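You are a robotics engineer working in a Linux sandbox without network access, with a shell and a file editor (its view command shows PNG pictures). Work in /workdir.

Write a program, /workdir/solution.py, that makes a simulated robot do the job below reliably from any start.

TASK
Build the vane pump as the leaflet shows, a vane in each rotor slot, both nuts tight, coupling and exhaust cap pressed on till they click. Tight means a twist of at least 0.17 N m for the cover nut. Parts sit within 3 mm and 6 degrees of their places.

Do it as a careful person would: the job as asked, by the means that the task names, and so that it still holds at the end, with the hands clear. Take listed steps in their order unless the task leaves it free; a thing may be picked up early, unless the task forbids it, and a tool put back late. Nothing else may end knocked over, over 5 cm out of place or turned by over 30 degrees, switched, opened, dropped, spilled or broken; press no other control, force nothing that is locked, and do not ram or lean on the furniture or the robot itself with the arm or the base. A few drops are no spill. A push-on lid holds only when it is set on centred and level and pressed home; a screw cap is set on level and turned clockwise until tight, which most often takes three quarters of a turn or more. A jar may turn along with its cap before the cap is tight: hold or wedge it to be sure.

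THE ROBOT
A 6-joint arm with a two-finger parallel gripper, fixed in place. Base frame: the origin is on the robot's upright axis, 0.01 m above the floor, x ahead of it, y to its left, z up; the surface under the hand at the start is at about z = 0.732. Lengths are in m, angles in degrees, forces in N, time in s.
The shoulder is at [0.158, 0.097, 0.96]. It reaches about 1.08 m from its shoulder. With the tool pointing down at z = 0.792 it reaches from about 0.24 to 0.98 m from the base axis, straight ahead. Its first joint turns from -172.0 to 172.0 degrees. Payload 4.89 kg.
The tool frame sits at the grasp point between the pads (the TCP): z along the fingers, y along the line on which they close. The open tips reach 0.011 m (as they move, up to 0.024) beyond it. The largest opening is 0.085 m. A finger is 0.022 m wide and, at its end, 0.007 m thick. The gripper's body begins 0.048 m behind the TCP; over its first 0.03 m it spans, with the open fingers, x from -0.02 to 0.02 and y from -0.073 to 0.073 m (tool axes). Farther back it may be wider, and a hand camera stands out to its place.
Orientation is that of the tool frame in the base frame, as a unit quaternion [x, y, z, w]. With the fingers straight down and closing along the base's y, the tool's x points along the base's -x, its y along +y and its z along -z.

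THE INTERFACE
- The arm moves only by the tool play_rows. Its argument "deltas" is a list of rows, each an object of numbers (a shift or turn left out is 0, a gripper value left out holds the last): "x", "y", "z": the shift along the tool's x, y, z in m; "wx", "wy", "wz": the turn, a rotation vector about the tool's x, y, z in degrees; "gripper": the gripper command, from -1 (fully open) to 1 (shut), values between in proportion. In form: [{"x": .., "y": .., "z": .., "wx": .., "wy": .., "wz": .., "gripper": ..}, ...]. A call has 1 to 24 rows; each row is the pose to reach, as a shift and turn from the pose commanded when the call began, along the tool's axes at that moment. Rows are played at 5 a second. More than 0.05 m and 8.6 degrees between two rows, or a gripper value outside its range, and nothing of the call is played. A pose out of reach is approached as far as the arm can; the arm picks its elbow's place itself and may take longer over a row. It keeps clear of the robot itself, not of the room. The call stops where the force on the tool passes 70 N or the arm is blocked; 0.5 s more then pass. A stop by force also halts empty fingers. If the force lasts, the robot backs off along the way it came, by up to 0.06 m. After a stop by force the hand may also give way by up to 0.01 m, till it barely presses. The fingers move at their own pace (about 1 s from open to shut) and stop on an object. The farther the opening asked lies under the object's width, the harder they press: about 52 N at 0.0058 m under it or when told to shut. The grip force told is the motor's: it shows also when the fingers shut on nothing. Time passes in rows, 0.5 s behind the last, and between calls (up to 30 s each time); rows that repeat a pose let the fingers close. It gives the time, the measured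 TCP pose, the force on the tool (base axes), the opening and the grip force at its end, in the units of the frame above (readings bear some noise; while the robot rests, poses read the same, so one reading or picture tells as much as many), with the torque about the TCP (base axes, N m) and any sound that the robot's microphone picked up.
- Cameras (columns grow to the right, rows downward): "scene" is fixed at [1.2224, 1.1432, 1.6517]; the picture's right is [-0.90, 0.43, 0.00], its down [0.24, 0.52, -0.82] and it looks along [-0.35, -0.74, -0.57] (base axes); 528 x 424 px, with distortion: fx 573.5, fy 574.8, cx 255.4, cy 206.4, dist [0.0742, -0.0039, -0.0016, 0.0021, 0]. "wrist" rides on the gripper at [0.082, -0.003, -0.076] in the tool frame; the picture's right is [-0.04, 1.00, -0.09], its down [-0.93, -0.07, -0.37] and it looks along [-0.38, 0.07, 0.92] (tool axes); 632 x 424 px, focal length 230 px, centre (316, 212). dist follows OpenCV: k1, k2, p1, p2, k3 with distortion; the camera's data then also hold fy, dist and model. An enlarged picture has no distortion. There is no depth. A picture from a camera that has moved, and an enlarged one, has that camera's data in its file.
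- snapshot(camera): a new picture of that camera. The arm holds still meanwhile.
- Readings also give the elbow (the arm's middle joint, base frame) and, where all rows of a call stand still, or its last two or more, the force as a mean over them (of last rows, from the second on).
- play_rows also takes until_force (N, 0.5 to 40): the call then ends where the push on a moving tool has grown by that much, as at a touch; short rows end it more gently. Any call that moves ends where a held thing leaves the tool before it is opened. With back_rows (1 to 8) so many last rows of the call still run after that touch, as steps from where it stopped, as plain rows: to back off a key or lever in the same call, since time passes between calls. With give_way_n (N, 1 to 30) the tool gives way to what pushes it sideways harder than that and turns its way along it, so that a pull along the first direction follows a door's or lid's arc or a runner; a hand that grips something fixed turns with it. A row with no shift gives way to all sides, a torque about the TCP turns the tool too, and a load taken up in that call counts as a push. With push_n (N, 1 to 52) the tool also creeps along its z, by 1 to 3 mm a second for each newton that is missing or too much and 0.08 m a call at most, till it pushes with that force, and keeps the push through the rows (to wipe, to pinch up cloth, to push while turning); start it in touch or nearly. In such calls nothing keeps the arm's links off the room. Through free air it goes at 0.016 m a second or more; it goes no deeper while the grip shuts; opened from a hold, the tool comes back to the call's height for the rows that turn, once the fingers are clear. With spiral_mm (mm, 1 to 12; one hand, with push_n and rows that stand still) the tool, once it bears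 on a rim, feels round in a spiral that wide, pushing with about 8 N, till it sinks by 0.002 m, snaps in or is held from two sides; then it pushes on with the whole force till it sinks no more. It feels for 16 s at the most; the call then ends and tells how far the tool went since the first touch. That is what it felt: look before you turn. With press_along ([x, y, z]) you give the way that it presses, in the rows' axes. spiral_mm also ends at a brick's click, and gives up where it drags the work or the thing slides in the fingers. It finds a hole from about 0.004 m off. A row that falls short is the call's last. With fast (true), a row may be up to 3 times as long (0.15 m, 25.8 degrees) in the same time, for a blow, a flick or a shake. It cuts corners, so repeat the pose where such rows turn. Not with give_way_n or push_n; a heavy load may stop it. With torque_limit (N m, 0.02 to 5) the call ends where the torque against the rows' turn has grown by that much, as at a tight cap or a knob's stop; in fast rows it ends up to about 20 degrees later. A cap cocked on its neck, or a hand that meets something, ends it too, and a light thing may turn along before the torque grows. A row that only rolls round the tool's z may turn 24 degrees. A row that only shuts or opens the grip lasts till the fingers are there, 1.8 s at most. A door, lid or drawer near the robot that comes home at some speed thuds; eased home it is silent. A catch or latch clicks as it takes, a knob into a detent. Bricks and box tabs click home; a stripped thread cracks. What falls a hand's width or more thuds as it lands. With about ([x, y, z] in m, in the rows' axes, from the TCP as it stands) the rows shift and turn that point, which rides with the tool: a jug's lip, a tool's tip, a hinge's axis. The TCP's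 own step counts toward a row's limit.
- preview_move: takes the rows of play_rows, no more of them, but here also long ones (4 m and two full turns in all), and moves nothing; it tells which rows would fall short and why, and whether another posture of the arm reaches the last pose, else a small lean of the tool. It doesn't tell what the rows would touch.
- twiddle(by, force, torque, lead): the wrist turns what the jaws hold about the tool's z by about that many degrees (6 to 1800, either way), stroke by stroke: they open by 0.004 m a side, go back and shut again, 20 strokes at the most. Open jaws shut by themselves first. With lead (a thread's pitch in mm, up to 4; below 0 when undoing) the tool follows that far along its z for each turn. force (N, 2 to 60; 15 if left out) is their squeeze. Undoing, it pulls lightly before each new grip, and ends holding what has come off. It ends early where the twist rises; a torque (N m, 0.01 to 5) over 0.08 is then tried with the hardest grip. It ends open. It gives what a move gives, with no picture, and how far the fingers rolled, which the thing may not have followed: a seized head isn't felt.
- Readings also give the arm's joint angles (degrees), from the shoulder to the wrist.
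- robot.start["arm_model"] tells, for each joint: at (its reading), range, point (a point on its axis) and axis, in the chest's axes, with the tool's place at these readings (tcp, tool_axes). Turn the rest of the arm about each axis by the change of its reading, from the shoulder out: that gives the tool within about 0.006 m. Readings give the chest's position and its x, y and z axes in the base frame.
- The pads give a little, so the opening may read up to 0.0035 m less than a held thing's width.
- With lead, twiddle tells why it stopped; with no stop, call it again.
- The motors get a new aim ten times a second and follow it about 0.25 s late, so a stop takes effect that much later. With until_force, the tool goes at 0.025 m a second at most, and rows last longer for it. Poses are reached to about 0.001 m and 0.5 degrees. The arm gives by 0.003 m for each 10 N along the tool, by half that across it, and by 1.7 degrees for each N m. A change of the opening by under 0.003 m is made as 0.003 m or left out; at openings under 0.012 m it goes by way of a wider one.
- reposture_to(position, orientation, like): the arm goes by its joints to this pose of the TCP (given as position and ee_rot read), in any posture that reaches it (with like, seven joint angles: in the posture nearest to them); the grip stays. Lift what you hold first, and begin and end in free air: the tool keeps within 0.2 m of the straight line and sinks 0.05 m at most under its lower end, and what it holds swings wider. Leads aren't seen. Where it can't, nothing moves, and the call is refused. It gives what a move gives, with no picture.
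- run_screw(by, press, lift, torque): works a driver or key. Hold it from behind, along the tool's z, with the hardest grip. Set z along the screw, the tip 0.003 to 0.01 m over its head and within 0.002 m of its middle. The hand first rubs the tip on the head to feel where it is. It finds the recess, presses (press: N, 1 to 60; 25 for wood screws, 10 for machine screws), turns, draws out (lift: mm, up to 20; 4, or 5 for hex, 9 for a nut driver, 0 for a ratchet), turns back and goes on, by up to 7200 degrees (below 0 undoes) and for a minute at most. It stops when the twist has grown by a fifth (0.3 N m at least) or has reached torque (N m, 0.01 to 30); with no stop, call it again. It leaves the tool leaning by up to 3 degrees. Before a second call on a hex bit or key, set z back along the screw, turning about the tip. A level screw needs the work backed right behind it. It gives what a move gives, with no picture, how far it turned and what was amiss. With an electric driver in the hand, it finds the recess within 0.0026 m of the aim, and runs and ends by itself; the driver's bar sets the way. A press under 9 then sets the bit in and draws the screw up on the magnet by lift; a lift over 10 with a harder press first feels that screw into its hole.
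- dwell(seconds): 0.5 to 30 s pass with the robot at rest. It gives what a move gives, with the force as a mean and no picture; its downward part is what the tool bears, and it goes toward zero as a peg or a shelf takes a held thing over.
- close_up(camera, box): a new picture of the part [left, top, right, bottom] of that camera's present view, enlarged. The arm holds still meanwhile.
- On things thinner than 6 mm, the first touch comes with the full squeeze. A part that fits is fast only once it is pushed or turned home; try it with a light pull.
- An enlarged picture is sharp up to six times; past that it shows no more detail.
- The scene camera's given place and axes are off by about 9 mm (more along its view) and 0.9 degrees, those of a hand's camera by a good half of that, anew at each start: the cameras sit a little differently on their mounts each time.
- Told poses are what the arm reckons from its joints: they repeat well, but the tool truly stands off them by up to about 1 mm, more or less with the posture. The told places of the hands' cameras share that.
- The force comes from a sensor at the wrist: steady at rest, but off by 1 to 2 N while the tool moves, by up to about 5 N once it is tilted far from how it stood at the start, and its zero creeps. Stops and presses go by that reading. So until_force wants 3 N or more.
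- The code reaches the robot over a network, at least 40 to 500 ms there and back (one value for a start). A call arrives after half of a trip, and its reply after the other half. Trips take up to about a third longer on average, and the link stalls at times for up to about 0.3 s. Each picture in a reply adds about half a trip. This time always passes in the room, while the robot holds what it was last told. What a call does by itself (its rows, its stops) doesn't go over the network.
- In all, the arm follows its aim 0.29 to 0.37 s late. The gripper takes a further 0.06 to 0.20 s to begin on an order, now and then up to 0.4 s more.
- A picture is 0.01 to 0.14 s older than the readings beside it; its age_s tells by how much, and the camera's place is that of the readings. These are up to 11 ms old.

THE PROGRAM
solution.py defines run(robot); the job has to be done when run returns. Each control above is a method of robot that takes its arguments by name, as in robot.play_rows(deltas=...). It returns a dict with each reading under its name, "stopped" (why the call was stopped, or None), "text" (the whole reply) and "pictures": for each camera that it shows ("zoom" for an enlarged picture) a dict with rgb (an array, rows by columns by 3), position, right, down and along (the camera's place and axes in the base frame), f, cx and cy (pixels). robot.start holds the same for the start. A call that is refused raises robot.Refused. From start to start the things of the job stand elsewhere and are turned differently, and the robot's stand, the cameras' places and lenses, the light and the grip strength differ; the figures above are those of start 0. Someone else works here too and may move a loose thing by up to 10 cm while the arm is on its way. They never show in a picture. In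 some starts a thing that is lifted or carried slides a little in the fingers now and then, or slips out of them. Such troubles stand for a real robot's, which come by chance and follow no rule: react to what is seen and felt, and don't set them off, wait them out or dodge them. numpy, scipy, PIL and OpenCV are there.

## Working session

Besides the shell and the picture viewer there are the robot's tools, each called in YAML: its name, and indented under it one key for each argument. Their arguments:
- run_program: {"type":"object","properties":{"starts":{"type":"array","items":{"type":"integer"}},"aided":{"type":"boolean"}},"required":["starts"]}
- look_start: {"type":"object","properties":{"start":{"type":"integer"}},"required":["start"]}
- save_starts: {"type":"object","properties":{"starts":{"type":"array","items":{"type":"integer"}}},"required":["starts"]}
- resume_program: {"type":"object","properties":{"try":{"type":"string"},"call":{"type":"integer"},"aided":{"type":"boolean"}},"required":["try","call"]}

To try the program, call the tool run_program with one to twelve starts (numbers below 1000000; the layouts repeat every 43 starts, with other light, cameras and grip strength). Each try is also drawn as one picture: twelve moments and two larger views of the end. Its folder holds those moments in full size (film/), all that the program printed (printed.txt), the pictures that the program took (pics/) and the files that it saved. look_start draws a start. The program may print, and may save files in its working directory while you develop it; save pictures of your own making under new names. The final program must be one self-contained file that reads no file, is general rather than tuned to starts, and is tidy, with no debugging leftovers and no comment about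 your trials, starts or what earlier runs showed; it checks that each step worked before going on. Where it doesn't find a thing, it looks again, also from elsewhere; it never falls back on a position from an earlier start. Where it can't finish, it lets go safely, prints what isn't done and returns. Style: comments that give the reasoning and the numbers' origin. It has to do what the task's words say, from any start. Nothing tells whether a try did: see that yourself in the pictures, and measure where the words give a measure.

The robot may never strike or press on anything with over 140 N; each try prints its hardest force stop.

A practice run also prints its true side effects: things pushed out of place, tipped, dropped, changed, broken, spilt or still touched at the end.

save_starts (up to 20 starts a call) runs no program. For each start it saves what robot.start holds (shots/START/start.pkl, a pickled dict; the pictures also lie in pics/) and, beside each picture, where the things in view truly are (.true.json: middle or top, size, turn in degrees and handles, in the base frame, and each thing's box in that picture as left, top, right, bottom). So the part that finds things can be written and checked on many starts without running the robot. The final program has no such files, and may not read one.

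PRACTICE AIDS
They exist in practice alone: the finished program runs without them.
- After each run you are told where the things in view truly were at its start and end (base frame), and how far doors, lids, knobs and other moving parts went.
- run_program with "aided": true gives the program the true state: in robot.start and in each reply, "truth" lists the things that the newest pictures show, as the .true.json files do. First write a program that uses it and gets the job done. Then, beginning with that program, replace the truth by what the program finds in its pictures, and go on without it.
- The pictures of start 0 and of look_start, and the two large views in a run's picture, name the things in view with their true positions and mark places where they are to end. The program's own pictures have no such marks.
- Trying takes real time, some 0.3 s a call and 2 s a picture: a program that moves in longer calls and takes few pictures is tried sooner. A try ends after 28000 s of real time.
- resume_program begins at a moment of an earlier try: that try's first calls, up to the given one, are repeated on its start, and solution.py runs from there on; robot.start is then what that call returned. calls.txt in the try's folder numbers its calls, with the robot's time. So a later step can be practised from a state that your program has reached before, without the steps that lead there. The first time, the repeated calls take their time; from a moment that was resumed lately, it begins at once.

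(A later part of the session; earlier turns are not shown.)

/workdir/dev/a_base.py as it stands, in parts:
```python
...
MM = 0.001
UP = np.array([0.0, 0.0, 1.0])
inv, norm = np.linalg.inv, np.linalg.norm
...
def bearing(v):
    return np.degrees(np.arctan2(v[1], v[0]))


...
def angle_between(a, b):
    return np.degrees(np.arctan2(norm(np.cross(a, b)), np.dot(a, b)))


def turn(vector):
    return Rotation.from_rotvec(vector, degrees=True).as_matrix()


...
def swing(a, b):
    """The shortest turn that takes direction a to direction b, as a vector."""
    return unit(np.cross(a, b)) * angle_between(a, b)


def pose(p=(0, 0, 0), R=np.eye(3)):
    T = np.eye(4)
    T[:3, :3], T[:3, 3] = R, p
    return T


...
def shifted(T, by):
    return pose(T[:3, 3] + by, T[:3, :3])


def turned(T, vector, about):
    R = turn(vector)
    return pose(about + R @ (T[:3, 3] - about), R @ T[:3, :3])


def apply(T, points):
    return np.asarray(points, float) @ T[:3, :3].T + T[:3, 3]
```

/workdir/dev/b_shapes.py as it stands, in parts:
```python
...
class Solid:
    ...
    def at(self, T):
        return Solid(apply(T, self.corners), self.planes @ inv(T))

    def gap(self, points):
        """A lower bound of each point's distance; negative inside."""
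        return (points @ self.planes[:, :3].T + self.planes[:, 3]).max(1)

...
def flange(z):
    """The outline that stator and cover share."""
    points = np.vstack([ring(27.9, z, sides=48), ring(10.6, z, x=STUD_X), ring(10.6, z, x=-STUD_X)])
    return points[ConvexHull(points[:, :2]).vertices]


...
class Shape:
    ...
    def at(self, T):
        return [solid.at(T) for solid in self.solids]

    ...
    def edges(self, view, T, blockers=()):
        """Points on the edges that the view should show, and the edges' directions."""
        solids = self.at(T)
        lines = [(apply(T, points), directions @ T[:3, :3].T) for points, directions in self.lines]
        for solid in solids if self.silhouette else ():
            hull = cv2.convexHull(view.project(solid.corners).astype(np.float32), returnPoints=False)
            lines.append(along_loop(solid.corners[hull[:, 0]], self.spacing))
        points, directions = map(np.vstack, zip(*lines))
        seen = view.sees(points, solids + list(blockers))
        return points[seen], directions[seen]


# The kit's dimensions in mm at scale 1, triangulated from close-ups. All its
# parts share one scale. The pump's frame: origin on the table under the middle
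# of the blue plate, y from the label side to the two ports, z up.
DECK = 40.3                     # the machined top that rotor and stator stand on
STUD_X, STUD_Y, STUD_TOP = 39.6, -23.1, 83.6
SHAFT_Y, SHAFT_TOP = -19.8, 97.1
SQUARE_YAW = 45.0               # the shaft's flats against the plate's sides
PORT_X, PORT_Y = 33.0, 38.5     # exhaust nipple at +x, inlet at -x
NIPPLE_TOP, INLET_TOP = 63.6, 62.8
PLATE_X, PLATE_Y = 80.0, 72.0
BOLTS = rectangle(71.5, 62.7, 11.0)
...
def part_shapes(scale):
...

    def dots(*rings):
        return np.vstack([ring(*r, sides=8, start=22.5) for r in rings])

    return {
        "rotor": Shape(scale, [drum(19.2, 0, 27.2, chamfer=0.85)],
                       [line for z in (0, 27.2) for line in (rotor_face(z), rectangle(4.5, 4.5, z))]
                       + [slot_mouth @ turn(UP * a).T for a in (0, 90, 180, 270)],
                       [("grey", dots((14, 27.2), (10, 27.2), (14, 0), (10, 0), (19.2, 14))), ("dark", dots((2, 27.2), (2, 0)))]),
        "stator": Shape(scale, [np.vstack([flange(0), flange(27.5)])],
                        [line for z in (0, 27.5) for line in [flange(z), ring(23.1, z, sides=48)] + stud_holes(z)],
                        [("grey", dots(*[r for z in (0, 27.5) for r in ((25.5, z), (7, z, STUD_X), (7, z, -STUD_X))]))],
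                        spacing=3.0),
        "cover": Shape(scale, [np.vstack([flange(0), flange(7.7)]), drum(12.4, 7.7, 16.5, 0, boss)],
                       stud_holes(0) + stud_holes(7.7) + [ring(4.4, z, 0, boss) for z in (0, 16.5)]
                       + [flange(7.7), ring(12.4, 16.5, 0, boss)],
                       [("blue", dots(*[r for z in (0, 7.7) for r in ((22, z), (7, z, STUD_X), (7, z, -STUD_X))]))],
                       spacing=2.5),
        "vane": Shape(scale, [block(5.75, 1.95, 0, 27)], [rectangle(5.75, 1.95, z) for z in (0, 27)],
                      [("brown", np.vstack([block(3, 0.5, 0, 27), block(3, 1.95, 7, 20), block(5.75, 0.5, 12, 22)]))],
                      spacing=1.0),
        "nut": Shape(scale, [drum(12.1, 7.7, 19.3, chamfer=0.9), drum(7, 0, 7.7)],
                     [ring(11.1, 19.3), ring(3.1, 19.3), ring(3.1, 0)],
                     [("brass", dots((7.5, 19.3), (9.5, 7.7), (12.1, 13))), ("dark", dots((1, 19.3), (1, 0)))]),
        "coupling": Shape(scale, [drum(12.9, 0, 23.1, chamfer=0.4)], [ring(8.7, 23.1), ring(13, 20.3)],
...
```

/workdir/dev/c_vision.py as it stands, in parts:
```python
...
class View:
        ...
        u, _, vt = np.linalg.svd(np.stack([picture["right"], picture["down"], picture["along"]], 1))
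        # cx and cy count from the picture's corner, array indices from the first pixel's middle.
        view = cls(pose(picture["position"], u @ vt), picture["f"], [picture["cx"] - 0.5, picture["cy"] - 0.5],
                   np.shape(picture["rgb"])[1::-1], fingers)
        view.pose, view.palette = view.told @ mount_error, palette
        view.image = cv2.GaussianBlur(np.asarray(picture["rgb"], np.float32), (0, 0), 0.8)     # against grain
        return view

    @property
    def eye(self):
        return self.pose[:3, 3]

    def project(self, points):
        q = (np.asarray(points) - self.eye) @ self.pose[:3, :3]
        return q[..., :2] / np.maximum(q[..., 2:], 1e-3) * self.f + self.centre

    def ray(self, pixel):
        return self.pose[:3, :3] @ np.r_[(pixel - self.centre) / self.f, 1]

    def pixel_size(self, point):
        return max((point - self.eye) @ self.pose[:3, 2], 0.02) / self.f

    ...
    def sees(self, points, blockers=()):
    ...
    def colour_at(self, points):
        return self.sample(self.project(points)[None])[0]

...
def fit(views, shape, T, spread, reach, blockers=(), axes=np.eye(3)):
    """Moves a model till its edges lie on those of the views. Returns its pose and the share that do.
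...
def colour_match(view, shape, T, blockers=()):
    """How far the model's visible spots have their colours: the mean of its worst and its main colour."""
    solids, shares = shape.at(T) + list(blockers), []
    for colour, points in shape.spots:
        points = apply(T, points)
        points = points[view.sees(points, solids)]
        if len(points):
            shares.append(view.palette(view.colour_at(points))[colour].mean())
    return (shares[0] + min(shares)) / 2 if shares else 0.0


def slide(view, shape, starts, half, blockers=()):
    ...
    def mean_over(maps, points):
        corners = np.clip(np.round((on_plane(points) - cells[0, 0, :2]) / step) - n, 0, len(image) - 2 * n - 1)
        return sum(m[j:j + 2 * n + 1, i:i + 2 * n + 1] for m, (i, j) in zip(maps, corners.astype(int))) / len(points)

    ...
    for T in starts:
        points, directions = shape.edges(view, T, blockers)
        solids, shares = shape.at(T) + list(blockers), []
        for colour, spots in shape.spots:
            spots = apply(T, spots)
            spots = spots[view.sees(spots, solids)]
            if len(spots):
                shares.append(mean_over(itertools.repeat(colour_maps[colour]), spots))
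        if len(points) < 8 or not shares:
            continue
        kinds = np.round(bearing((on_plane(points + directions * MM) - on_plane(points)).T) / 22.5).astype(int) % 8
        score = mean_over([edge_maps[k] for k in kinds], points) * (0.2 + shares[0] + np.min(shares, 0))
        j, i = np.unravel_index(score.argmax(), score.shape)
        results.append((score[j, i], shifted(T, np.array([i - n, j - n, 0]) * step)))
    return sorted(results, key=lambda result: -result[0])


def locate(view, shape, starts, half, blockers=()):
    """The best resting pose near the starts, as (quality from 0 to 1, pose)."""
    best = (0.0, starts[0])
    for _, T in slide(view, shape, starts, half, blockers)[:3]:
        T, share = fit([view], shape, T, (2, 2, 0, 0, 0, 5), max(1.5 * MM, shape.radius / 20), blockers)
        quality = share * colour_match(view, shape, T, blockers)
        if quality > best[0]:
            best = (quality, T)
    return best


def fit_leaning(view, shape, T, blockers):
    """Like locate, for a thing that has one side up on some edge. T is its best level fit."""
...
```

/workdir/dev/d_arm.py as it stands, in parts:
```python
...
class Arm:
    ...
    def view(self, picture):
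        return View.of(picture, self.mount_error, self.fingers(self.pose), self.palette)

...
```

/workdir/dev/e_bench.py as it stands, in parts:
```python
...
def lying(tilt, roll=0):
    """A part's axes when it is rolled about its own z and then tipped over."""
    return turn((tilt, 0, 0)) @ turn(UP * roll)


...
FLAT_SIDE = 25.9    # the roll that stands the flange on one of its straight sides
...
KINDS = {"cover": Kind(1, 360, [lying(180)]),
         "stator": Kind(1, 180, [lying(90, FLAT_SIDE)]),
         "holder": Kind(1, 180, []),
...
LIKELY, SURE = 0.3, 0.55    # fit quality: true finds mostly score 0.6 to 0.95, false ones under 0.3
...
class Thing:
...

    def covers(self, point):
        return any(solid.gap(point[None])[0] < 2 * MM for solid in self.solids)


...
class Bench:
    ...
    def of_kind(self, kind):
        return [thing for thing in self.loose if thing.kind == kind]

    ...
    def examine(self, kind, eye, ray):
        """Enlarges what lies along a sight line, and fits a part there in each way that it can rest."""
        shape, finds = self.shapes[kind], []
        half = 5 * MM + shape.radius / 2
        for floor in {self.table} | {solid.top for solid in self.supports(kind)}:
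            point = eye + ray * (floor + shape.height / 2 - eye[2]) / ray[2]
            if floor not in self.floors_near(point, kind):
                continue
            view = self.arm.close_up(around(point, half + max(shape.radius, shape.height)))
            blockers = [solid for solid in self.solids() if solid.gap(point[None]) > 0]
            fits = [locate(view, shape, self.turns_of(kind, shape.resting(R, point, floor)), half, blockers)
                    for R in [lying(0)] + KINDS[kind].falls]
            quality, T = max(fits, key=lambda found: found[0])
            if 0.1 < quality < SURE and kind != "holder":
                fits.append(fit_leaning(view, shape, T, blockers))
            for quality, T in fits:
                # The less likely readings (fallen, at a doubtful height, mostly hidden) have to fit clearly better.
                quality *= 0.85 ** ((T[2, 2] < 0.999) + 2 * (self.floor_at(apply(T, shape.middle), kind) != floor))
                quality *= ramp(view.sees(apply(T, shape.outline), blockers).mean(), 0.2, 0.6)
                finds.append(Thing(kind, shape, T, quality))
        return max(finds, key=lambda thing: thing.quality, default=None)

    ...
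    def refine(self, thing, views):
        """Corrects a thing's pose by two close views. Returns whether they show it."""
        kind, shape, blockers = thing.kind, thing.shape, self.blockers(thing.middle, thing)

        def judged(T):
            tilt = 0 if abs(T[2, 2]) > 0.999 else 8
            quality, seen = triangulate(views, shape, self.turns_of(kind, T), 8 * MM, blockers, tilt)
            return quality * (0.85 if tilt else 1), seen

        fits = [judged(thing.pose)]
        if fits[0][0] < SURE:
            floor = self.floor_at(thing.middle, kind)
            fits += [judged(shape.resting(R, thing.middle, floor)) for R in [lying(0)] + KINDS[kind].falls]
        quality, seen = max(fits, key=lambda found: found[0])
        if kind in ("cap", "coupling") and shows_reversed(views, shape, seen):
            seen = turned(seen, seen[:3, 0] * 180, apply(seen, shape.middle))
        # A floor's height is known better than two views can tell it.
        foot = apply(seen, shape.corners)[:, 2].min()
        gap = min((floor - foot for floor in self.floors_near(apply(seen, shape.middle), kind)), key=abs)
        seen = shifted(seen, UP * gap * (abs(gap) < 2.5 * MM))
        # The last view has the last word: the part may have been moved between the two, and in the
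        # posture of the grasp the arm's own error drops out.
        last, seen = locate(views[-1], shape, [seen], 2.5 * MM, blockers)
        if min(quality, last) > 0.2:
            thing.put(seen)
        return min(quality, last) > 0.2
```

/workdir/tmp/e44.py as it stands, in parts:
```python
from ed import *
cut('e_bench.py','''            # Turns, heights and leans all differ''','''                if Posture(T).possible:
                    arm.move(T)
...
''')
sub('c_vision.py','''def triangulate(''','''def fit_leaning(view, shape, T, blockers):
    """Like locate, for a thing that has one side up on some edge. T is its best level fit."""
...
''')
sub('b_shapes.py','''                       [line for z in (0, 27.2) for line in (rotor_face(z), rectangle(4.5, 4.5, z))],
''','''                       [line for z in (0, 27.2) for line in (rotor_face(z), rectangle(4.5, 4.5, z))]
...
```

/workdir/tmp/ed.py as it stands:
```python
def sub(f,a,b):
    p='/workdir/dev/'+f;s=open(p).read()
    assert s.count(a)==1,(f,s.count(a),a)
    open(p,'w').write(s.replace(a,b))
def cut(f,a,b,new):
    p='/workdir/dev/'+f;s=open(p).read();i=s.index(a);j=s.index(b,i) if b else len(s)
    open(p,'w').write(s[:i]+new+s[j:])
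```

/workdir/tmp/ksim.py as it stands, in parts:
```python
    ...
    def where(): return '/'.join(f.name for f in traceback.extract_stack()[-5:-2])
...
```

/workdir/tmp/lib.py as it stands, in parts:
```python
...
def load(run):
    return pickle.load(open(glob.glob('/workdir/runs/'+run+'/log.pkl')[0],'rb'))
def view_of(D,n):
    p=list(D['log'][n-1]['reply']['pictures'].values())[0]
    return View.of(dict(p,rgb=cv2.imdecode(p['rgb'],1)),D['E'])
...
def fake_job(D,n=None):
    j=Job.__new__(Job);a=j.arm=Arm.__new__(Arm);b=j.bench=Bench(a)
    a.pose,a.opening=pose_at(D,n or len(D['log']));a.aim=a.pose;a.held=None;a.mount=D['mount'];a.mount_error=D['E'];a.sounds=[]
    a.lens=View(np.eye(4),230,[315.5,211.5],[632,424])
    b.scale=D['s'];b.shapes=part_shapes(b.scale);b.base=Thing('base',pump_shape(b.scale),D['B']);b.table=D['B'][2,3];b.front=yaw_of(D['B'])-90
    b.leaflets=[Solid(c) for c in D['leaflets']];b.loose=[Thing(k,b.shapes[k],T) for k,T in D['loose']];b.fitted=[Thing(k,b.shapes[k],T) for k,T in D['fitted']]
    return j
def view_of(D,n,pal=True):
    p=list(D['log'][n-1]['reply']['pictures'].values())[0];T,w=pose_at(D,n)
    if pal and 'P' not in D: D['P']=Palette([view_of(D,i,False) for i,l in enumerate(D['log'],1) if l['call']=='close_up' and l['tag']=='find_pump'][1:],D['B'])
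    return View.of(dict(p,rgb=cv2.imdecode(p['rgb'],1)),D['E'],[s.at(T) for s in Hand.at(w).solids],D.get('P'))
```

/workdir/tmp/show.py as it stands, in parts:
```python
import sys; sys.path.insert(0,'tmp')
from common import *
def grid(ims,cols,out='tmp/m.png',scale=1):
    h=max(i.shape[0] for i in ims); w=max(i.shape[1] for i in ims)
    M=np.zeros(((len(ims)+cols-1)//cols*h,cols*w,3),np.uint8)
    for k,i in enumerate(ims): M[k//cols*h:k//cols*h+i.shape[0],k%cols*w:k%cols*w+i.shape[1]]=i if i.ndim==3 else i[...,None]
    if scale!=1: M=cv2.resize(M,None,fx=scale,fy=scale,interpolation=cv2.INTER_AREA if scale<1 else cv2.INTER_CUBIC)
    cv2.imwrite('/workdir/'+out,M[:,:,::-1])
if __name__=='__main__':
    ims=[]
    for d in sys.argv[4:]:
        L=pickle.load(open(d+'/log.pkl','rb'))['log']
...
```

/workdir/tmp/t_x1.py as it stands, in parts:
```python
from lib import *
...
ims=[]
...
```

View /workdir/tmp/m.png

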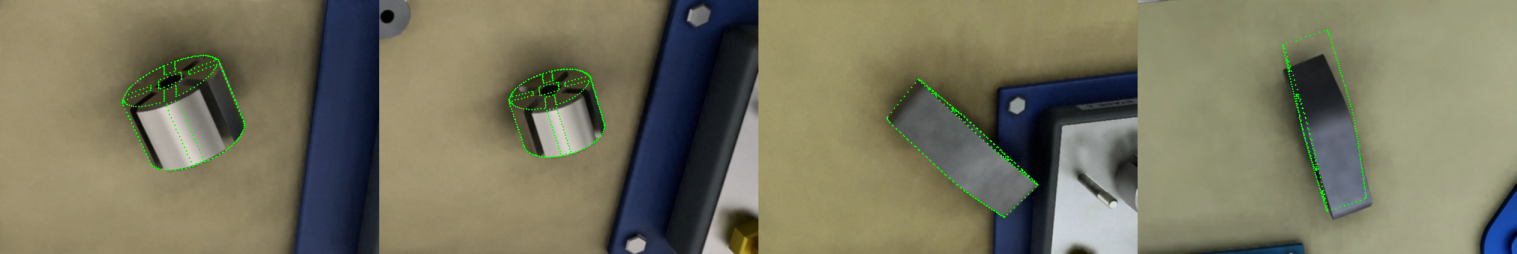

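```bash
cd /workdir && rm -rf tmp/dev_bak40 && cp -r dev tmp/dev_bak40 && cat > tmp/t_x3.py <<'E'
from lib import *
import re
# replays all rotor/stator examines of some runs; prints quality of true and false finds
out=[]
for d in sorted(sum([glob.glob('/workdir/runs/'+p) for p in sys.argv[2:]],[])):
    run=d.split('/')[-1];D=load(run)
    if D['B'] is None: continue
    for l in open(d+'/events.txt'):
        w=l.split()
        if len(w)<3 or w[1] not in('admit','reject') or w[2] not in('rotor','stator'): continue
        n=int(w[0]);kind=w[2];j=fake_job(D);b=j.bench;v=view_of(D,n)
        b.loose=b.of_kind('holder');b.fitted=[];j.arm.close_up=lambda p:v
        t=b.examine(kind,v.eye,v.ray(v.size/2))
        if not t: continue
        trs=[x for q in D['log'][max(0,n-3):n+6] for x in q['reply'].get('truth') or [] if kind in x['name']]
        tr=trs and min(trs,key=lambda x:norm(x['centre']-t.middle))
        out.append((run,n,kind,round(float(t.quality),2),int(angle_between(t.pose[:3,2],UP)),tr and round(norm(t.middle-tr['centre'])/MM,1) or 999,tr['tilt'] if tr else -1))
pickle.dump(out,open('/workdir/tmp/'+sys.argv[1],'wb'))
E
time python tmp/t_x3.py x3_old.pkl '038_*' '039_*' '040_*'
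cat > tmp/e45.py <<'E'
from ed import *
sub('b_shapes.py','''        return points[seen], directions[seen]
''','''        return points[seen], directions[seen]

    def patches(self, view, T, blockers=()):
        """The spots that the view should show, by colour. Bare metal is grey on top only: its sides mirror the table."""
        solids = self.at(T)
        for colour, points in self.spots:
            points = apply(T, points)
            seen = view.sees(points, solids + list(blockers))
            if colour == "grey":
                seen &= solids[0].gap(points + 2 * MM * UP) > MM
            if seen.any():
                yield colour, points[seen]
''')
cut('c_vision.py','''    solids, shares = shape.at(T) + list(blockers), []
    for colour, points in shape.spots:''','''    return (shares[0] + min''','''    shares = [view.palette(view.colour_at(points))[colour].mean() for colour, points in shape.patches(view, T, blockers)]
''')
cut('c_vision.py','''        solids, shares = shape.at(T) + list(blockers), []
        for colour, spots''','''        if len(points) < 8 or''','''        shares = [mean_over(itertools.repeat(colour_maps[colour]), spots)
                  for colour, spots in shape.patches(view, T, blockers)]
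''')
sub('c_vision.py','''        T, share = fit([view], shape, T, (2, 2, 0, 0, 0, 5), max(1.5 * MM, shape.radius / 20), blockers)
''','''        roll = 8 if abs(T[2, 2]) < 0.1 else 0       # on its side it may also have rolled
        T, share = fit([view], shape, T, (2, 2, 0, roll, 0, 5), max(1.5 * MM, shape.radius / 20), blockers,
                       axes=turn(UP * bearing(T[:3, 2])))
''')
sub('b_shapes.py','''[("grey", dots((14, 27.2), (10, 27.2), (14, 0), (10, 0), (19.2, 14))), ("dark", dots((2, 27.2), (2, 0)))]),''',
'''[("grey", dots((14, 27.2), (10, 27.2), (14, 0), (10, 0), (19.2, 5), (19.2, 22))),
                        ("dark", dots((2, 27.2), (2, 0)))]),''')
sub('b_shapes.py','''[("grey", dots(*[r for z in (0, 27.5) for r in ((25.5, z), (7, z, STUD_X), (7, z, -STUD_X))]))],''',
'''[("grey", np.vstack([flange_dots(25.5, 0), flange_dots(25.5, 27.5), flange(14)]))],''')
sub('b_shapes.py','''[("blue", dots(*[r for z in (0, 7.7) for r in ((22, z), (7, z, STUD_X), (7, z, -STUD_X))]))],''',
'''[("blue", np.vstack([flange_dots(22, 0), flange_dots(22, 7.7)]))],''')
sub('b_shapes.py','''for r in rings])

''','''for r in rings])

    def flange_dots(radius, z):
        return dots((radius, z), (7, z, STUD_X), (7, z, -STUD_X))

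''')
sub('e_bench.py','[lying(90, FLAT_SIDE)]),','[lying(90, roll) for roll in (0, FLAT_SIDE / 2, FLAT_SIDE)]),')
sub('e_bench.py','''        # A floor's height is known better than two views can tell it.
''','''        # What lies within 6 degrees of flat does lie flat, and a floor's height is known better than two views tell it.
        flat = seen[:3, :3] @ np.where(np.abs(seen[2, :3]) > 0.1, seen[2, :3], 0)
        seen = turned(seen, swing(flat, UP), apply(seen, shape.middle))
''')
E
cd tmp && python e45.py && cd .. && python tmp/t_x3.py x3_new.pkl '038_*' '039_*' '040_*' && python - <<'E'
import pickle
a=pickle.load(open('/workdir/tmp/x3_old.pkl','rb'));b=pickle.load(open('/workdir/tmp/x3_new.pkl','rb'))
print(len(a),len(b))
for x,y in zip(a,b):
    if (max(x[3],y[3])>0.27 and not(x[5]<3 and y[5]<3 and x[6] in(0,180) and abs(x[3]-y[3])<0.12)) or (min(x[5],y[5])<15 and 10<x[6]<170): print(x,y[3:])
E
```

```text
251 251
('038_start24', 34, 'stator', 0.6, 87, np.float64(292.2), 0) (0.68, 87, np.float64(287.9), 0)
('038_start24', 35, 'stator', 0.44, 90, np.float64(263.8), 0) (0.4, 89, np.float64(267.1), 0)
('038_start24', 36, 'stator', 0.93, 0, np.float64(3.2), 0) (0.93, 0, np.float64(3.2), 0)
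('038_start24', 52, 'rotor', 0.59, 0, np.float64(2.4), 0) (0.74, 0, np.float64(2.4), 0)
('038_start28', 30, 'stator', 0.22, 89, np.float64(637.2), 0) (0.28, 91, np.float64(621.7), 0)
('038_start28', 32, 'rotor', 0.67, 0, np.float64(0.8), 0) (0.83, 0, np.float64(0.8), 0)
('038_start28', 70, 'rotor', 0.66, 0, np.float64(0.8), 0) (0.78, 0, np.float64(0.8), 0)
('038_start28', 120, 'stator', 0.52, 93, np.float64(9.9), 90) (0.61, 89, np.float64(0.9), 90)
('038_start28', 123, 'stator', 0.6, 86, np.float64(4.5), 90) (0.64, 89, np.float64(0.9), 90)
('038_start28', 126, 'stator', 0.22, 12, np.float64(13.1), 90) (0.6, 89, np.float64(0.8), 90)
('038_start28', 137, 'stator', 0.17, 0, np.float64(13.4), 90) (0.72, 90, np.float64(0.9), 90)
('038_start28', 140, 'stator', 0.22, 0, np.float64(18.2), 90) (0.73, 89, np.float64(1.1), 90)
('038_start28', 145, 'stator', 0.19, 8, np.float64(11.2), 90) (0.62, 89, np.float64(1.0), 90)
('038_start28', 148, 'stator', 0.23, 0, np.float64(15.5), 90) (0.61, 90, np.float64(1.0), 90)
('038_start32', 68, 'rotor', 0.19, 93, np.float64(5.6), 90) (0.44, 90, np.float64(1.4), 90)
('038_start32', 73, 'rotor', 0.18, 90, np.float64(4.4), 90) (0.63, 90, np.float64(1.8), 90)
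('038_start32', 76, 'rotor', 0.14, 90, np.float64(1.2), 90) (0.51, 89, np.float64(0.5), 90)
('038_start32', 80, 'rotor', 0.25, 89, np.float64(4.8), 90) (0.38, 90, np.float64(0.6), 90)
('038_start32', 81, 'rotor', 0.13, 90, np.float64(3.6), 90) (0.36, 90, np.float64(0.7), 90)
('038_start32', 103, 'rotor', 0.68, 0, np.float64(0.8), 180) (0.8, 0, np.float64(0.8), 180)
('038_start32', 143, 'stator', 0.38, 90, 999, -1) (0.63, 89, 999, -1)
('038_start32', 148, 'stator', 0.37, 90, 999, -1) (0.76, 90, 999, -1)
('038_start32', 151, 'stator', 0.29, 89, 999, -1) (0.76, 90, 999, -1)
('038_start32', 154, 'stator', 0.58, 90, 999, -1) (0.65, 89, 999, -1)
('038_start32', 157, 'stator', 0.42, 105, 999, -1) (0.76, 90, 999, -1)
('038_start32', 160, 'stator', 0.27, 90, 999, -1) (0.68, 90, 999, -1)
('038_start32', 168, 'stator', 0.37, 90, 999, -1) (0.76, 90, 999, -1)
('038_start32', 171, 'stator', 0.29, 77, 999, -1) (0.78, 89, 999, -1)
('039_start32', 792, 'rotor', 0.14, 90, np.float64(7.6), 90) (0.26, 83, np.float64(5.9), 90)
('039_start32', 797, 'rotor', 0.19, 89, np.float64(1.0), 90) (0.28, 87, np.float64(0.7), 90)
('039_start32', 800, 'rotor', 0.24, 82, np.float64(3.4), 90) (0.62, 89, np.float64(0.6), 90)
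('039_start32', 803, 'rotor', 0.34, 90, np.float64(10.5), 90) (0.4, 91, np.float64(8.0), 90)
('039_start32', 804, 'rotor', 0.27, 89, np.float64(1.6), 90) (0.41, 91, np.float64(3.7), 90)
('039_start32', 812, 'rotor', 0.28, 90, np.float64(4.5), 90) (0.29, 89, np.float64(2.0), 90)
('039_start32', 830, 'rotor', 0.68, 0, np.float64(0.8), 0) (0.8, 0, np.float64(0.8), 0)
('039_start32', 848, 'rotor', 0.7, 0, np.float64(0.8), 0) (0.82, 0, np.float64(0.8), 0)
('039_start35', 30, 'stator', 0.59, 99, np.float64(553.2), 0) (0.28, 96, np.float64(546.4), 0)
('039_start35', 32, 'rotor', 0.68, 0, np.float64(1.8), 0) (0.85, 0, np.float64(1.8), 0)
('039_start35', 566, 'rotor', 0.17, 0, 999, -1) (0.64, 22, 999, -1)
('039_start35', 572, 'rotor', 0.62, 22, 999, -1) (0.73, 22, 999, -1)
('039_start35', 582, 'rotor', 0.57, 22, 999, -1) (0.67, 22, 999, -1)
('039_start35', 588, 'rotor', 0.62, 22, 999, -1) (0.34, 96, 999, -1)
('039_start35', 593, 'rotor', 0.43, 90, 999, -1) (0.43, 90, 999, -1)
('039_start35', 610, 'rotor', 0.6, 22, 999, -1) (0.72, 22, 999, -1)
('039_start35', 614, 'rotor', 0.61, 22, 999, -1) (0.72, 22, 999, -1)
('039_start35', 620, 'rotor', 0.54, 22, 999, -1) (0.64, 22, 999, -1)
('039_start35', 625, 'rotor', 0.18, 84, 999, -1) (0.28, 89, 999, -1)
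('039_start35', 632, 'rotor', 0.44, 90, 999, -1) (0.44, 89, 999, -1)
('039_start35', 644, 'rotor', 0.6, 22, 999, -1) (0.72, 22, 999, -1)
('039_start35', 648, 'rotor', 0.6, 22, 999, -1) (0.7, 22, 999, -1)
('039_start35', 660, 'rotor', 0.55, 22, 999, -1) (0.64, 22, 999, -1)
('039_start35', 664, 'rotor', 0.21, 84, 999, -1) (0.32, 96, 999, -1)
('039_start35', 670, 'rotor', 0.41, 89, 999, -1) (0.43, 89, 999, -1)
('039_start35', 682, 'rotor', 0.6, 22, 999, -1) (0.72, 22, 999, -1)
('039_start35', 685, 'rotor', 0.6, 22, 999, -1) (0.71, 22, 999, -1)
('039_start35', 693, 'rotor', 0.58, 22, 999, -1) (0.68, 22, 999, -1)
('039_start35', 697, 'rotor', 0.2, 84, 999, -1) (0.28, 90, 999, -1)
('039_start35', 704, 'rotor', 0.42, 90, 999, -1) (0.42, 90, 999, -1)
('039_start35', 719, 'rotor', 0.62, 22, 999, -1) (0.73, 22, 999, -1)
('039_start35', 722, 'rotor', 0.59, 22, 999, -1) (0.7, 22, 999, -1)
('039_start35', 729, 'rotor', 0.57, 22, 999, -1) (0.67, 22, 999, -1)
('039_start35', 734, 'rotor', 0.26, 18, 999, -1) (0.29, 97, 999, -1)
('039_start35', 741, 'rotor', 0.42, 90, 999, -1) (0.42, 90, 999, -1)
('039_start35', 754, 'rotor', 0.61, 22, 999, -1) (0.72, 22, 999, -1)
('039_start35', 758, 'rotor', 0.62, 22, 999, -1) (0.74, 22, 999, -1)
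('039_start35', 763, 'rotor', 0.56, 22, 999, -1) (0.66, 22, 999, -1)
('039_start35', 768, 'rotor', 0.18, 84, 999, -1) (0.29, 97, 999, -1)
('039_start35', 776, 'rotor', 0.42, 90, 999, -1) (0.42, 89, 999, -1)
('039_start35', 788, 'rotor', 0.61, 22, 999, -1) (0.71, 22, 999, -1)
('039_start35', 792, 'rotor', 0.6, 22, 999, -1) (0.72, 22, 999, -1)
('039_start35', 798, 'rotor', 0.58, 22, 999, -1) (0.68, 22, 999, -1)
('039_start35', 803, 'rotor', 0.63, 22, 999, -1) (0.32, 89, 999, -1)
('039_start35', 807, 'rotor', 0.41, 90, 999, -1) (0.43, 90, 999, -1)
('039_start35', 833, 'rotor', 0.33, 17, 999, -1) (0.17, 0, 999, -1)
('039_start35', 855, 'rotor', 0.55, 22, 999, -1) (0.61, 22, 999, -1)
('039_start35', 870, 'stator', 0.91, 0, 999, -1) (0.91, 0, 999, -1)
('039_start35', 889, 'stator', 0.91, 0, 999, -1) (0.91, 0, 999, -1)
('039_start36', 47, 'rotor', 0.6, 0, np.float64(0.5), 0) (0.75, 0, np.float64(0.5), 0)
('039_start36', 613, 'rotor', 0.2, 81, np.float64(6.4), 90) (0.6, 89, np.float64(1.3), 90)
('039_start36', 616, 'rotor', 0.12, 89, np.float64(2.1), 90) (0.55, 90, np.float64(1.3), 90)
('039_start36', 620, 'rotor', 0.13, 89, np.float64(1.3), 90) (0.59, 89, np.float64(1.0), 90)
('039_start36', 635, 'rotor', 0.16, 86, np.float64(4.2), 90) (0.49, 90, np.float64(1.3), 90)
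('039_start36', 636, 'rotor', 0.45, 89, np.float64(225.2), 90) (0.45, 89, np.float64(223.3), 90)
('039_start36', 648, 'rotor', 0.12, 90, np.float64(2.0), 90) (0.56, 89, np.float64(1.2), 90)
('039_start36', 652, 'rotor', 0.28, 98, np.float64(4.3), 90) (0.61, 89, np.float64(0.9), 90)
('039_start36', 663, 'rotor', 0.16, 86, np.float64(4.2), 90) (0.49, 89, np.float64(1.1), 90)
('039_start36', 664, 'rotor', 0.45, 89, np.float64(225.9), 90) (0.46, 90, np.float64(225.8), 90)
('039_start36', 676, 'rotor', 0.14, 99, np.float64(6.4), 90) (0.54, 89, np.float64(1.1), 90)
('039_start36', 679, 'rotor', 0.15, 114, np.float64(7.6), 90) (0.61, 90, np.float64(0.9), 90)
('039_start36', 690, 'rotor', 0.13, 93, np.float64(4.4), 90) (0.45, 89, np.float64(1.0), 90)
('039_start36', 691, 'rotor', 0.46, 89, np.float64(226.3), 90) (0.45, 90, np.float64(223.6), 90)
('039_start36', 703, 'rotor', 0.14, 90, np.float64(2.3), 90) (0.57, 89, np.float64(1.1), 90)
('039_start36', 706, 'rotor', 0.16, 90, np.float64(3.8), 90) (0.61, 90, np.float64(1.0), 90)
('039_start36', 717, 'rotor', 0.16, 86, np.float64(16.3), 90) (0.47, 90, np.float64(1.1), 90)
('039_start36', 718, 'rotor', 0.45, 89, np.float64(225.3), 90) (0.45, 90, np.float64(224.8), 90)
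('039_start36', 729, 'rotor', 0.14, 89, np.float64(2.0), 90) (0.54, 90, np.float64(1.1), 90)
('039_start36', 732, 'rotor', 0.24, 98, np.float64(5.0), 90) (0.57, 89, np.float64(0.9), 90)
('039_start36', 743, 'rotor', 0.2, 96, np.float64(10.5), 90) (0.48, 90, np.float64(1.1), 90)
('039_start36', 744, 'rotor', 0.46, 89, np.float64(225.6), 90) (0.46, 90, np.float64(225.5), 90)
('039_start36', 756, 'rotor', 0.15, 89, np.float64(2.0), 90) (0.56, 90, np.float64(1.2), 90)
('039_start36', 759, 'rotor', 0.15, 113, np.float64(6.8), 90) (0.62, 89, np.float64(0.9), 90)
('039_start36', 770, 'rotor', 0.21, 85, np.float64(10.2), 90) (0.49, 90, np.float64(1.2), 90)
('039_start36', 771, 'rotor', 0.46, 89, np.float64(225.1), 90) (0.45, 89, np.float64(223.0), 90)
('039_start36', 783, 'rotor', 0.14, 99, np.float64(6.8), 90) (0.55, 90, np.float64(1.1), 90)
('039_start36', 786, 'rotor', 0.28, 99, np.float64(5.5), 90) (0.61, 89, np.float64(0.9), 90)
('039_start36', 797, 'rotor', 0.2, 96, np.float64(10.5), 90) (0.48, 90, np.float64(1.1), 90)
('039_start36', 798, 'rotor', 0.45, 89, np.float64(225.9), 90) (0.45, 90, np.float64(223.3), 90)
('039_start36', 852, 'rotor', 0.19, 95, np.float64(5.9), 90) (0.55, 90, np.float64(1.1), 90)
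('039_start36', 872, 'rotor', 0.13, 89, np.float64(13.0), 90) (0.54, 89, np.float64(1.3), 90)
('039_start37', 30, 'stator', 0.88, 0, np.float64(3.4), 0) (0.88, 0, np.float64(3.4), 0)
('039_start37', 50, 'rotor', 0.68, 0, np.float64(2.4), 0) (0.81, 0, np.float64(2.4), 0)
('039_start37', 827, 'rotor', 0.65, 0, np.float64(1.3), 0) (0.82, 0, np.float64(1.4), 0)
('039_start37', 878, 'rotor', 0.67, 0, np.float64(1.3), 180) (0.84, 0, np.float64(1.3), 180)
('040_start37', 53, 'rotor', 0.68, 0, np.float64(1.4), 0) (0.82, 0, np.float64(1.4), 0)
('040_start37', 63, 'rotor', 0.62, 0, np.float64(1.5), 0) (0.78, 0, np.float64(1.5), 0)
('040_start48', 35, 'rotor', 0.62, 0, np.float64(0.8), 0) (0.78, 0, np.float64(0.8), 0)
('040_start50', 39, 'rotor', 0.63, 0, np.float64(0.3), 0) (0.78, 0, np.float64(0.3), 0)
('040_start60', 67, 'rotor', 0.67, 0, np.float64(1.3), 0) (0.79, 0, np.float64(1.3), 0)
real	2m55.823s
user	2m54.383s
sys	0m1.172s
```

```bash
cd /workdir; awk '$1>=29 && $1<=58' runs/040_start37/events.txt | grep reject | cut -c1-100; awk '$1>=29 && $1<=40' runs/038_start24/events.txt | cut -c1-100;  python tmp/t_x1.py 038_24:34:stator 038_24:35:stator 039_36:636:rotor 040_37:53:rotor
```

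```text
38   reject coupling 0.08 [-125.  -86.   13.] 
53   reject rotor 0.57 [293. -93.  13.] 
29   admit cover 0.92 [-300. -111.    9.] err[-1.   2.7 -0.6] yaw1 tilt0/0
30   admit nut 0.63 [-55. -82.  10.] err[ 0.5  0.8 -1.2] yaw-0 tilt0/0
34   reject stator 0.16 [  15. -173.   14.] 
35   reject stator 0.14 [  52. -164.   14.] 
36   admit stator 0.92 [232.  31.  14.] err[ 3.  -0.9 -0.9] yaw1 tilt0/0
37   admit holder 0.94 [  40. -170.    8.] err[-0.2  0.1 -0.7] yaw0 tilt0/0
38   reject rotor 0.29 [136. 120.  14.] 
39   reject rotor 0.08 [ 33. 164.  20.] 
40   reject rotor 0.07 [ 94. 172.  14.] 
038_24:34:stator 0.68 tilt 87 (array([  1.54, 287.07,  22.38]), 0) 1.1s
038_24:35:stator 0.40 tilt 89 (array([-14.32, 265.85,  21.62]), 0) 1.1s
039_36:636:rotor 0.45 tilt 89 (array([-221.48,   28.04,    0.89]), 90) 0.8s
040_37:53:rotor 0.82 tilt 0 (array([-0.85, -0.51,  0.99]), 0) 0.7s
```

View /workdir/tmp/m.png

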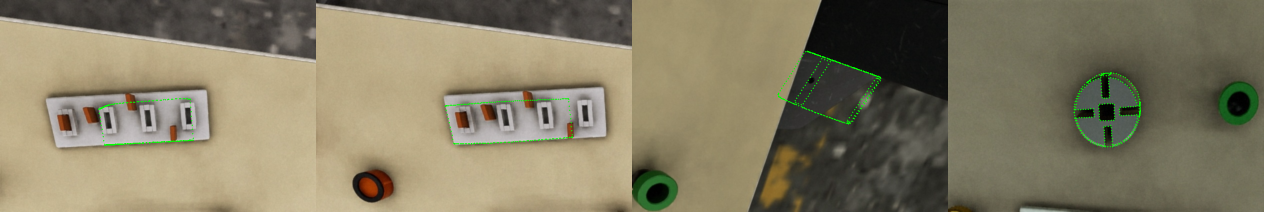

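```bash
cd /workdir && grep -n "SURE" dev/*.py | cut -c1-170 && grep -c "patches(view" dev/c_vision.py
```

```text
dev/e_bench.py:21:LIKELY, SURE = 0.3, 0.55    # fit quality: true finds mostly score 0.6 to 0.95, false ones under 0.3
dev/e_bench.py:272:                if thing.quality > SURE and (thing.kind == kind or colour == "grey" or not large):
dev/e_bench.py:276:                if self.missing(kind) <= 0 and all(thing.quality > SURE for thing in self.of_kind(kind)):
dev/e_bench.py:311:            if 0.1 < quality < SURE and kind != "holder":
dev/e_bench.py:374:        if fits[0][0] < SURE:
2
```

```bash
cd /workdir && cat > tmp/e46.py <<'E'
from ed import *
sub('e_bench.py','''    def covers(self, point):''','''    @property
    def sure(self):
        """On its side a part shows little more than an oblong, which other things may match too."""
        return self.quality > SURE and abs(self.pose[2, 2]) > 0.9

    def covers(self, point):''')
sub('e_bench.py','if thing.quality > SURE and (thing.kind','if thing.sure and (thing.kind')
sub('e_bench.py','all(thing.quality > SURE for thing in','all(thing.sure for thing in')
sub('e_bench.py','''                fits.append(fit_leaning(view, shape, T, blockers))
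''','''                quality, T = fit_leaning(view, shape, T, blockers)
                fits.append((quality, shifted(T, ray * (floor - apply(T, shape.corners)[:, 2].min()) / ray[2])))
''')
E
cd tmp && python e46.py && cd .. && cat dev/x_e5.py && python tmp/t_x1.py 039_35:566:rotor 039_35:610:rotor 040_37:53:rotor
```

```text
# practice only: every part is let fall on its way, to exercise the recovery
def steps(self):
    bench=self.bench;arm=self.arm
    bench.find_pump();bench.survey();base=bench.base;out=[]
    g=np.random.default_rng(int(abs(bench.table)*1e7)%99991)
    seats=[Seat(base,0,0,130,ROUND,10,0,0)]
    def get(kind,near):
        for n in range(1,8):
            if near is not None or not bench.of_kind(kind):
                old=bench.of_kind(kind)
                if not bench.search(kind,near): raise Trouble('notfound')
            else: old=[]
            new=bench.of_kind(kind);hid=sorted(new,key=lambda t:min([norm(t.middle-o.middle) for o in old]))[:-1] if old else []
            self.skip=hid
            try:
                self.pick(kind,seats)
                if self.grasp.direct: return n
                near=self.put_down()
            except Lost as e: near=e.place
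        raise Trouble('tries')
    for kind in KINDLIST:
        try:
            get(kind,None);way=(bench.base.pose-arm.aim)[:3,3]*[1,1,0]
            for _ in range(30):
                T=turned(shifted(arm.aim,unit(way)*min(norm(way),max(0,g.uniform(-0.03,0.06)))+UP*g.uniform(-0.01,0.04)),toward(g.uniform(0,360))*g.uniform(0,TILT),arm.aim[:3,3])
                if bench.room(T,arm.opening+0.02,margin=0.008,load=arm.held)>=1: arm.move(T);break
            p=apply(arm.pose,arm.held.middle);arm.held=None;arm.grip(min(0.085,arm.opening+0.02));ev('DROP',kind,pf(p))
            out.append(f'{kind}{get(kind,p)}')
            p=self.put_down();bench.search(kind,p)
            t=min(bench.of_kind(kind),key=lambda t:norm(t.middle-p));bench.loose.remove(t);bench.fitted.append(t);t.quality=1.0
        except (Trouble,ValueError) as e:
            out.append(f'{kind}:{e}@{len(LOG)}');ev('FAILED',kind,e)
            if arm.held: self.stand_clear()
    print(' '.join(out))
    raise Trouble('test over')
_plan=Job.plan
Job.plan=lambda s,t,seats:None if t in getattr(s,'skip',[]) else _plan(s,t,seats)
Job.steps=steps
KINDLIST=4*['vane']+['nut','nut','strainer','cap','coupling','rotor','cover','stator'];TILT=22
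039_35:566:rotor 0.64 tilt 22 [] 0.9s
039_35:610:rotor 0.72 tilt 22 [] 0.9s
040_37:53:rotor 0.82 tilt 0 (array([-0.85, -0.51,  0.99]), 0) 0.7s
```

```bash
cd /workdir; awk 'length>120{print FILENAME":"FNR": "$0}' dev/[a-f]_*.py; for f in dev/[a-f]_*.py; do tail -n 3 $f | cat -A | cut -c1-30; echo --; done; python -m pyflakes --version; python -m pycodestyle --version
```

```text
dev/b_shapes.py:108:         """The spots that the view should show, by colour. Bare metal is grey on top only: its sides mirror the table."""
dev/c_vision.py:233:     shares = [view.palette(view.colour_at(points))[colour].mean() for colour, points in shape.patches(view, T, blockers)]
dev/e_bench.py:180:         finds = [find_plate(view, middle, 0.14, MM, yaw + quarter + np.arange(-7.5, 8, 1.5), np.arange(0.9, 1.13, 0.025))
dev/e_bench.py:185:         score, T = max(ways, key=lambda way: way[0] + palette(view.plan(way[1] @ nipple, 8 * MM, MM)[0])["brass"].mean())
dev/f_job.py:276:                            if min(bench.room(self.above(T, max(mm, 1)), w) for w in (grasp.width, grasp.opening)) > 0.2), None)
dev/f_job.py:428:             swings = [shifted(level_with, reach * toward(centred + angle) - spot) for angle in (6, 6, 6, 0, -6, -6, -6, 0)]
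dev/f_job.py:450:         poses = [pose(np.r_[thing.pose[:2, 3], height + tip_reach(openings[0])], tool_axes(heading)) for heading in ROUND]
dev/f_job.py:451:         return max(poses, key=lambda T: self.bench.room(T, openings[1], thing, margin=6 * MM) - abs(Posture(T).roll - roll) / 400)
dev/f_job.py:535:         slots = [Seat(rotor, *13.8 * toward(angle)[:2], 0.3, (angle, angle + 180), 27.2, 0, 18) for angle in (0, 90, 180, 270)]
    return np.asarray(points, 
$
$
--
    }$
$
$
--
                  for dy, z in
$
$
--
        return [solid.at(T) fo
$
$
--
        return min(quality, la
$
$
--
    except (Trouble, robot.Ref
        print(f"The hand may n
    print("Not fitted: " + ", 
--
python3.13: No module named pyflakes
python3.13: No module named pycodestyle
```

```bash
cd /workdir && cat tmp/pics.py; ls -d runs/00[56]_*; python - <<'E'
import pickle,glob
D=pickle.load(open(sorted(glob.glob('/workdir/runs/005_*/log.pkl'))[0],'rb'))
print(type(D), D.keys() if isinstance(D,dict) else len(D))
L=D['log'];print(L[0].keys());print([l['tag'] for l in L if 'leaf' in str(l['tag'])])
E
```

```text
from lib import *
import fnmatch
# pics.py cols scale run pattern...   (call numbers as in events.txt)
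L=pickle.load(open('runs/'+sys.argv[3]+'/log.pkl','rb'))['log'];ims=[]
for i,l in enumerate(L,1):
    if l['call'] in('close_up','snapshot') and any(fnmatch.fnmatch(l['tag'],p) or p==str(i) or '-' in p and int(p.split('-')[0])<=i<=int(p.split('-')[1]) for p in sys.argv[4:]):
        im=cv2.imdecode(list(l['reply']['pictures'].values())[0]['rgb'],1);cv2.putText(im,f"{i} {l['tag']}",(4,22),0,0.8,(255,0,255),2);ims.append(im)
grid(ims,int(sys.argv[1]),scale=float(sys.argv[2]))
runs/005_start0
runs/005_start2
runs/005_start39
runs/006_start1
runs/006_start11
runs/006_start12
runs/006_start14
runs/006_start18
runs/006_start20
runs/006_start23
runs/006_start28
runs/006_start29
runs/006_start30
runs/006_start34
runs/006_start9
<class 'dict'> dict_keys(['log', 'B', 'X'])
dict_keys(['tag', 'pic', 'T', 'q', 'w', 'truth'])
['leaf', 'leaf', 'leaf']
```

```bash
cd /workdir && cat > tmp/t_leaf.py <<'E'
from lib import *
ims=[]
for d in sorted(glob.glob('/workdir/runs/00[56]_*'))[:15]:
    L=[l for l in pickle.load(open(d+'/log.pkl','rb'))['log'] if l['tag']=='leaf']
    if not L: continue
    im=L[int(sys.argv[1])]['pic']['rgb']
    im=cv2.imdecode(im,1) if np.ndim(im)<3 else np.array(im)
    cv2.putText(im,d[-7:],(4,22),0,0.8,(255,0,255),2);ims.append(im)
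print(len(ims));grid(ims[:9],3,scale=0.9)
E
python tmp/t_leaf.py 0
```

```text
15
```

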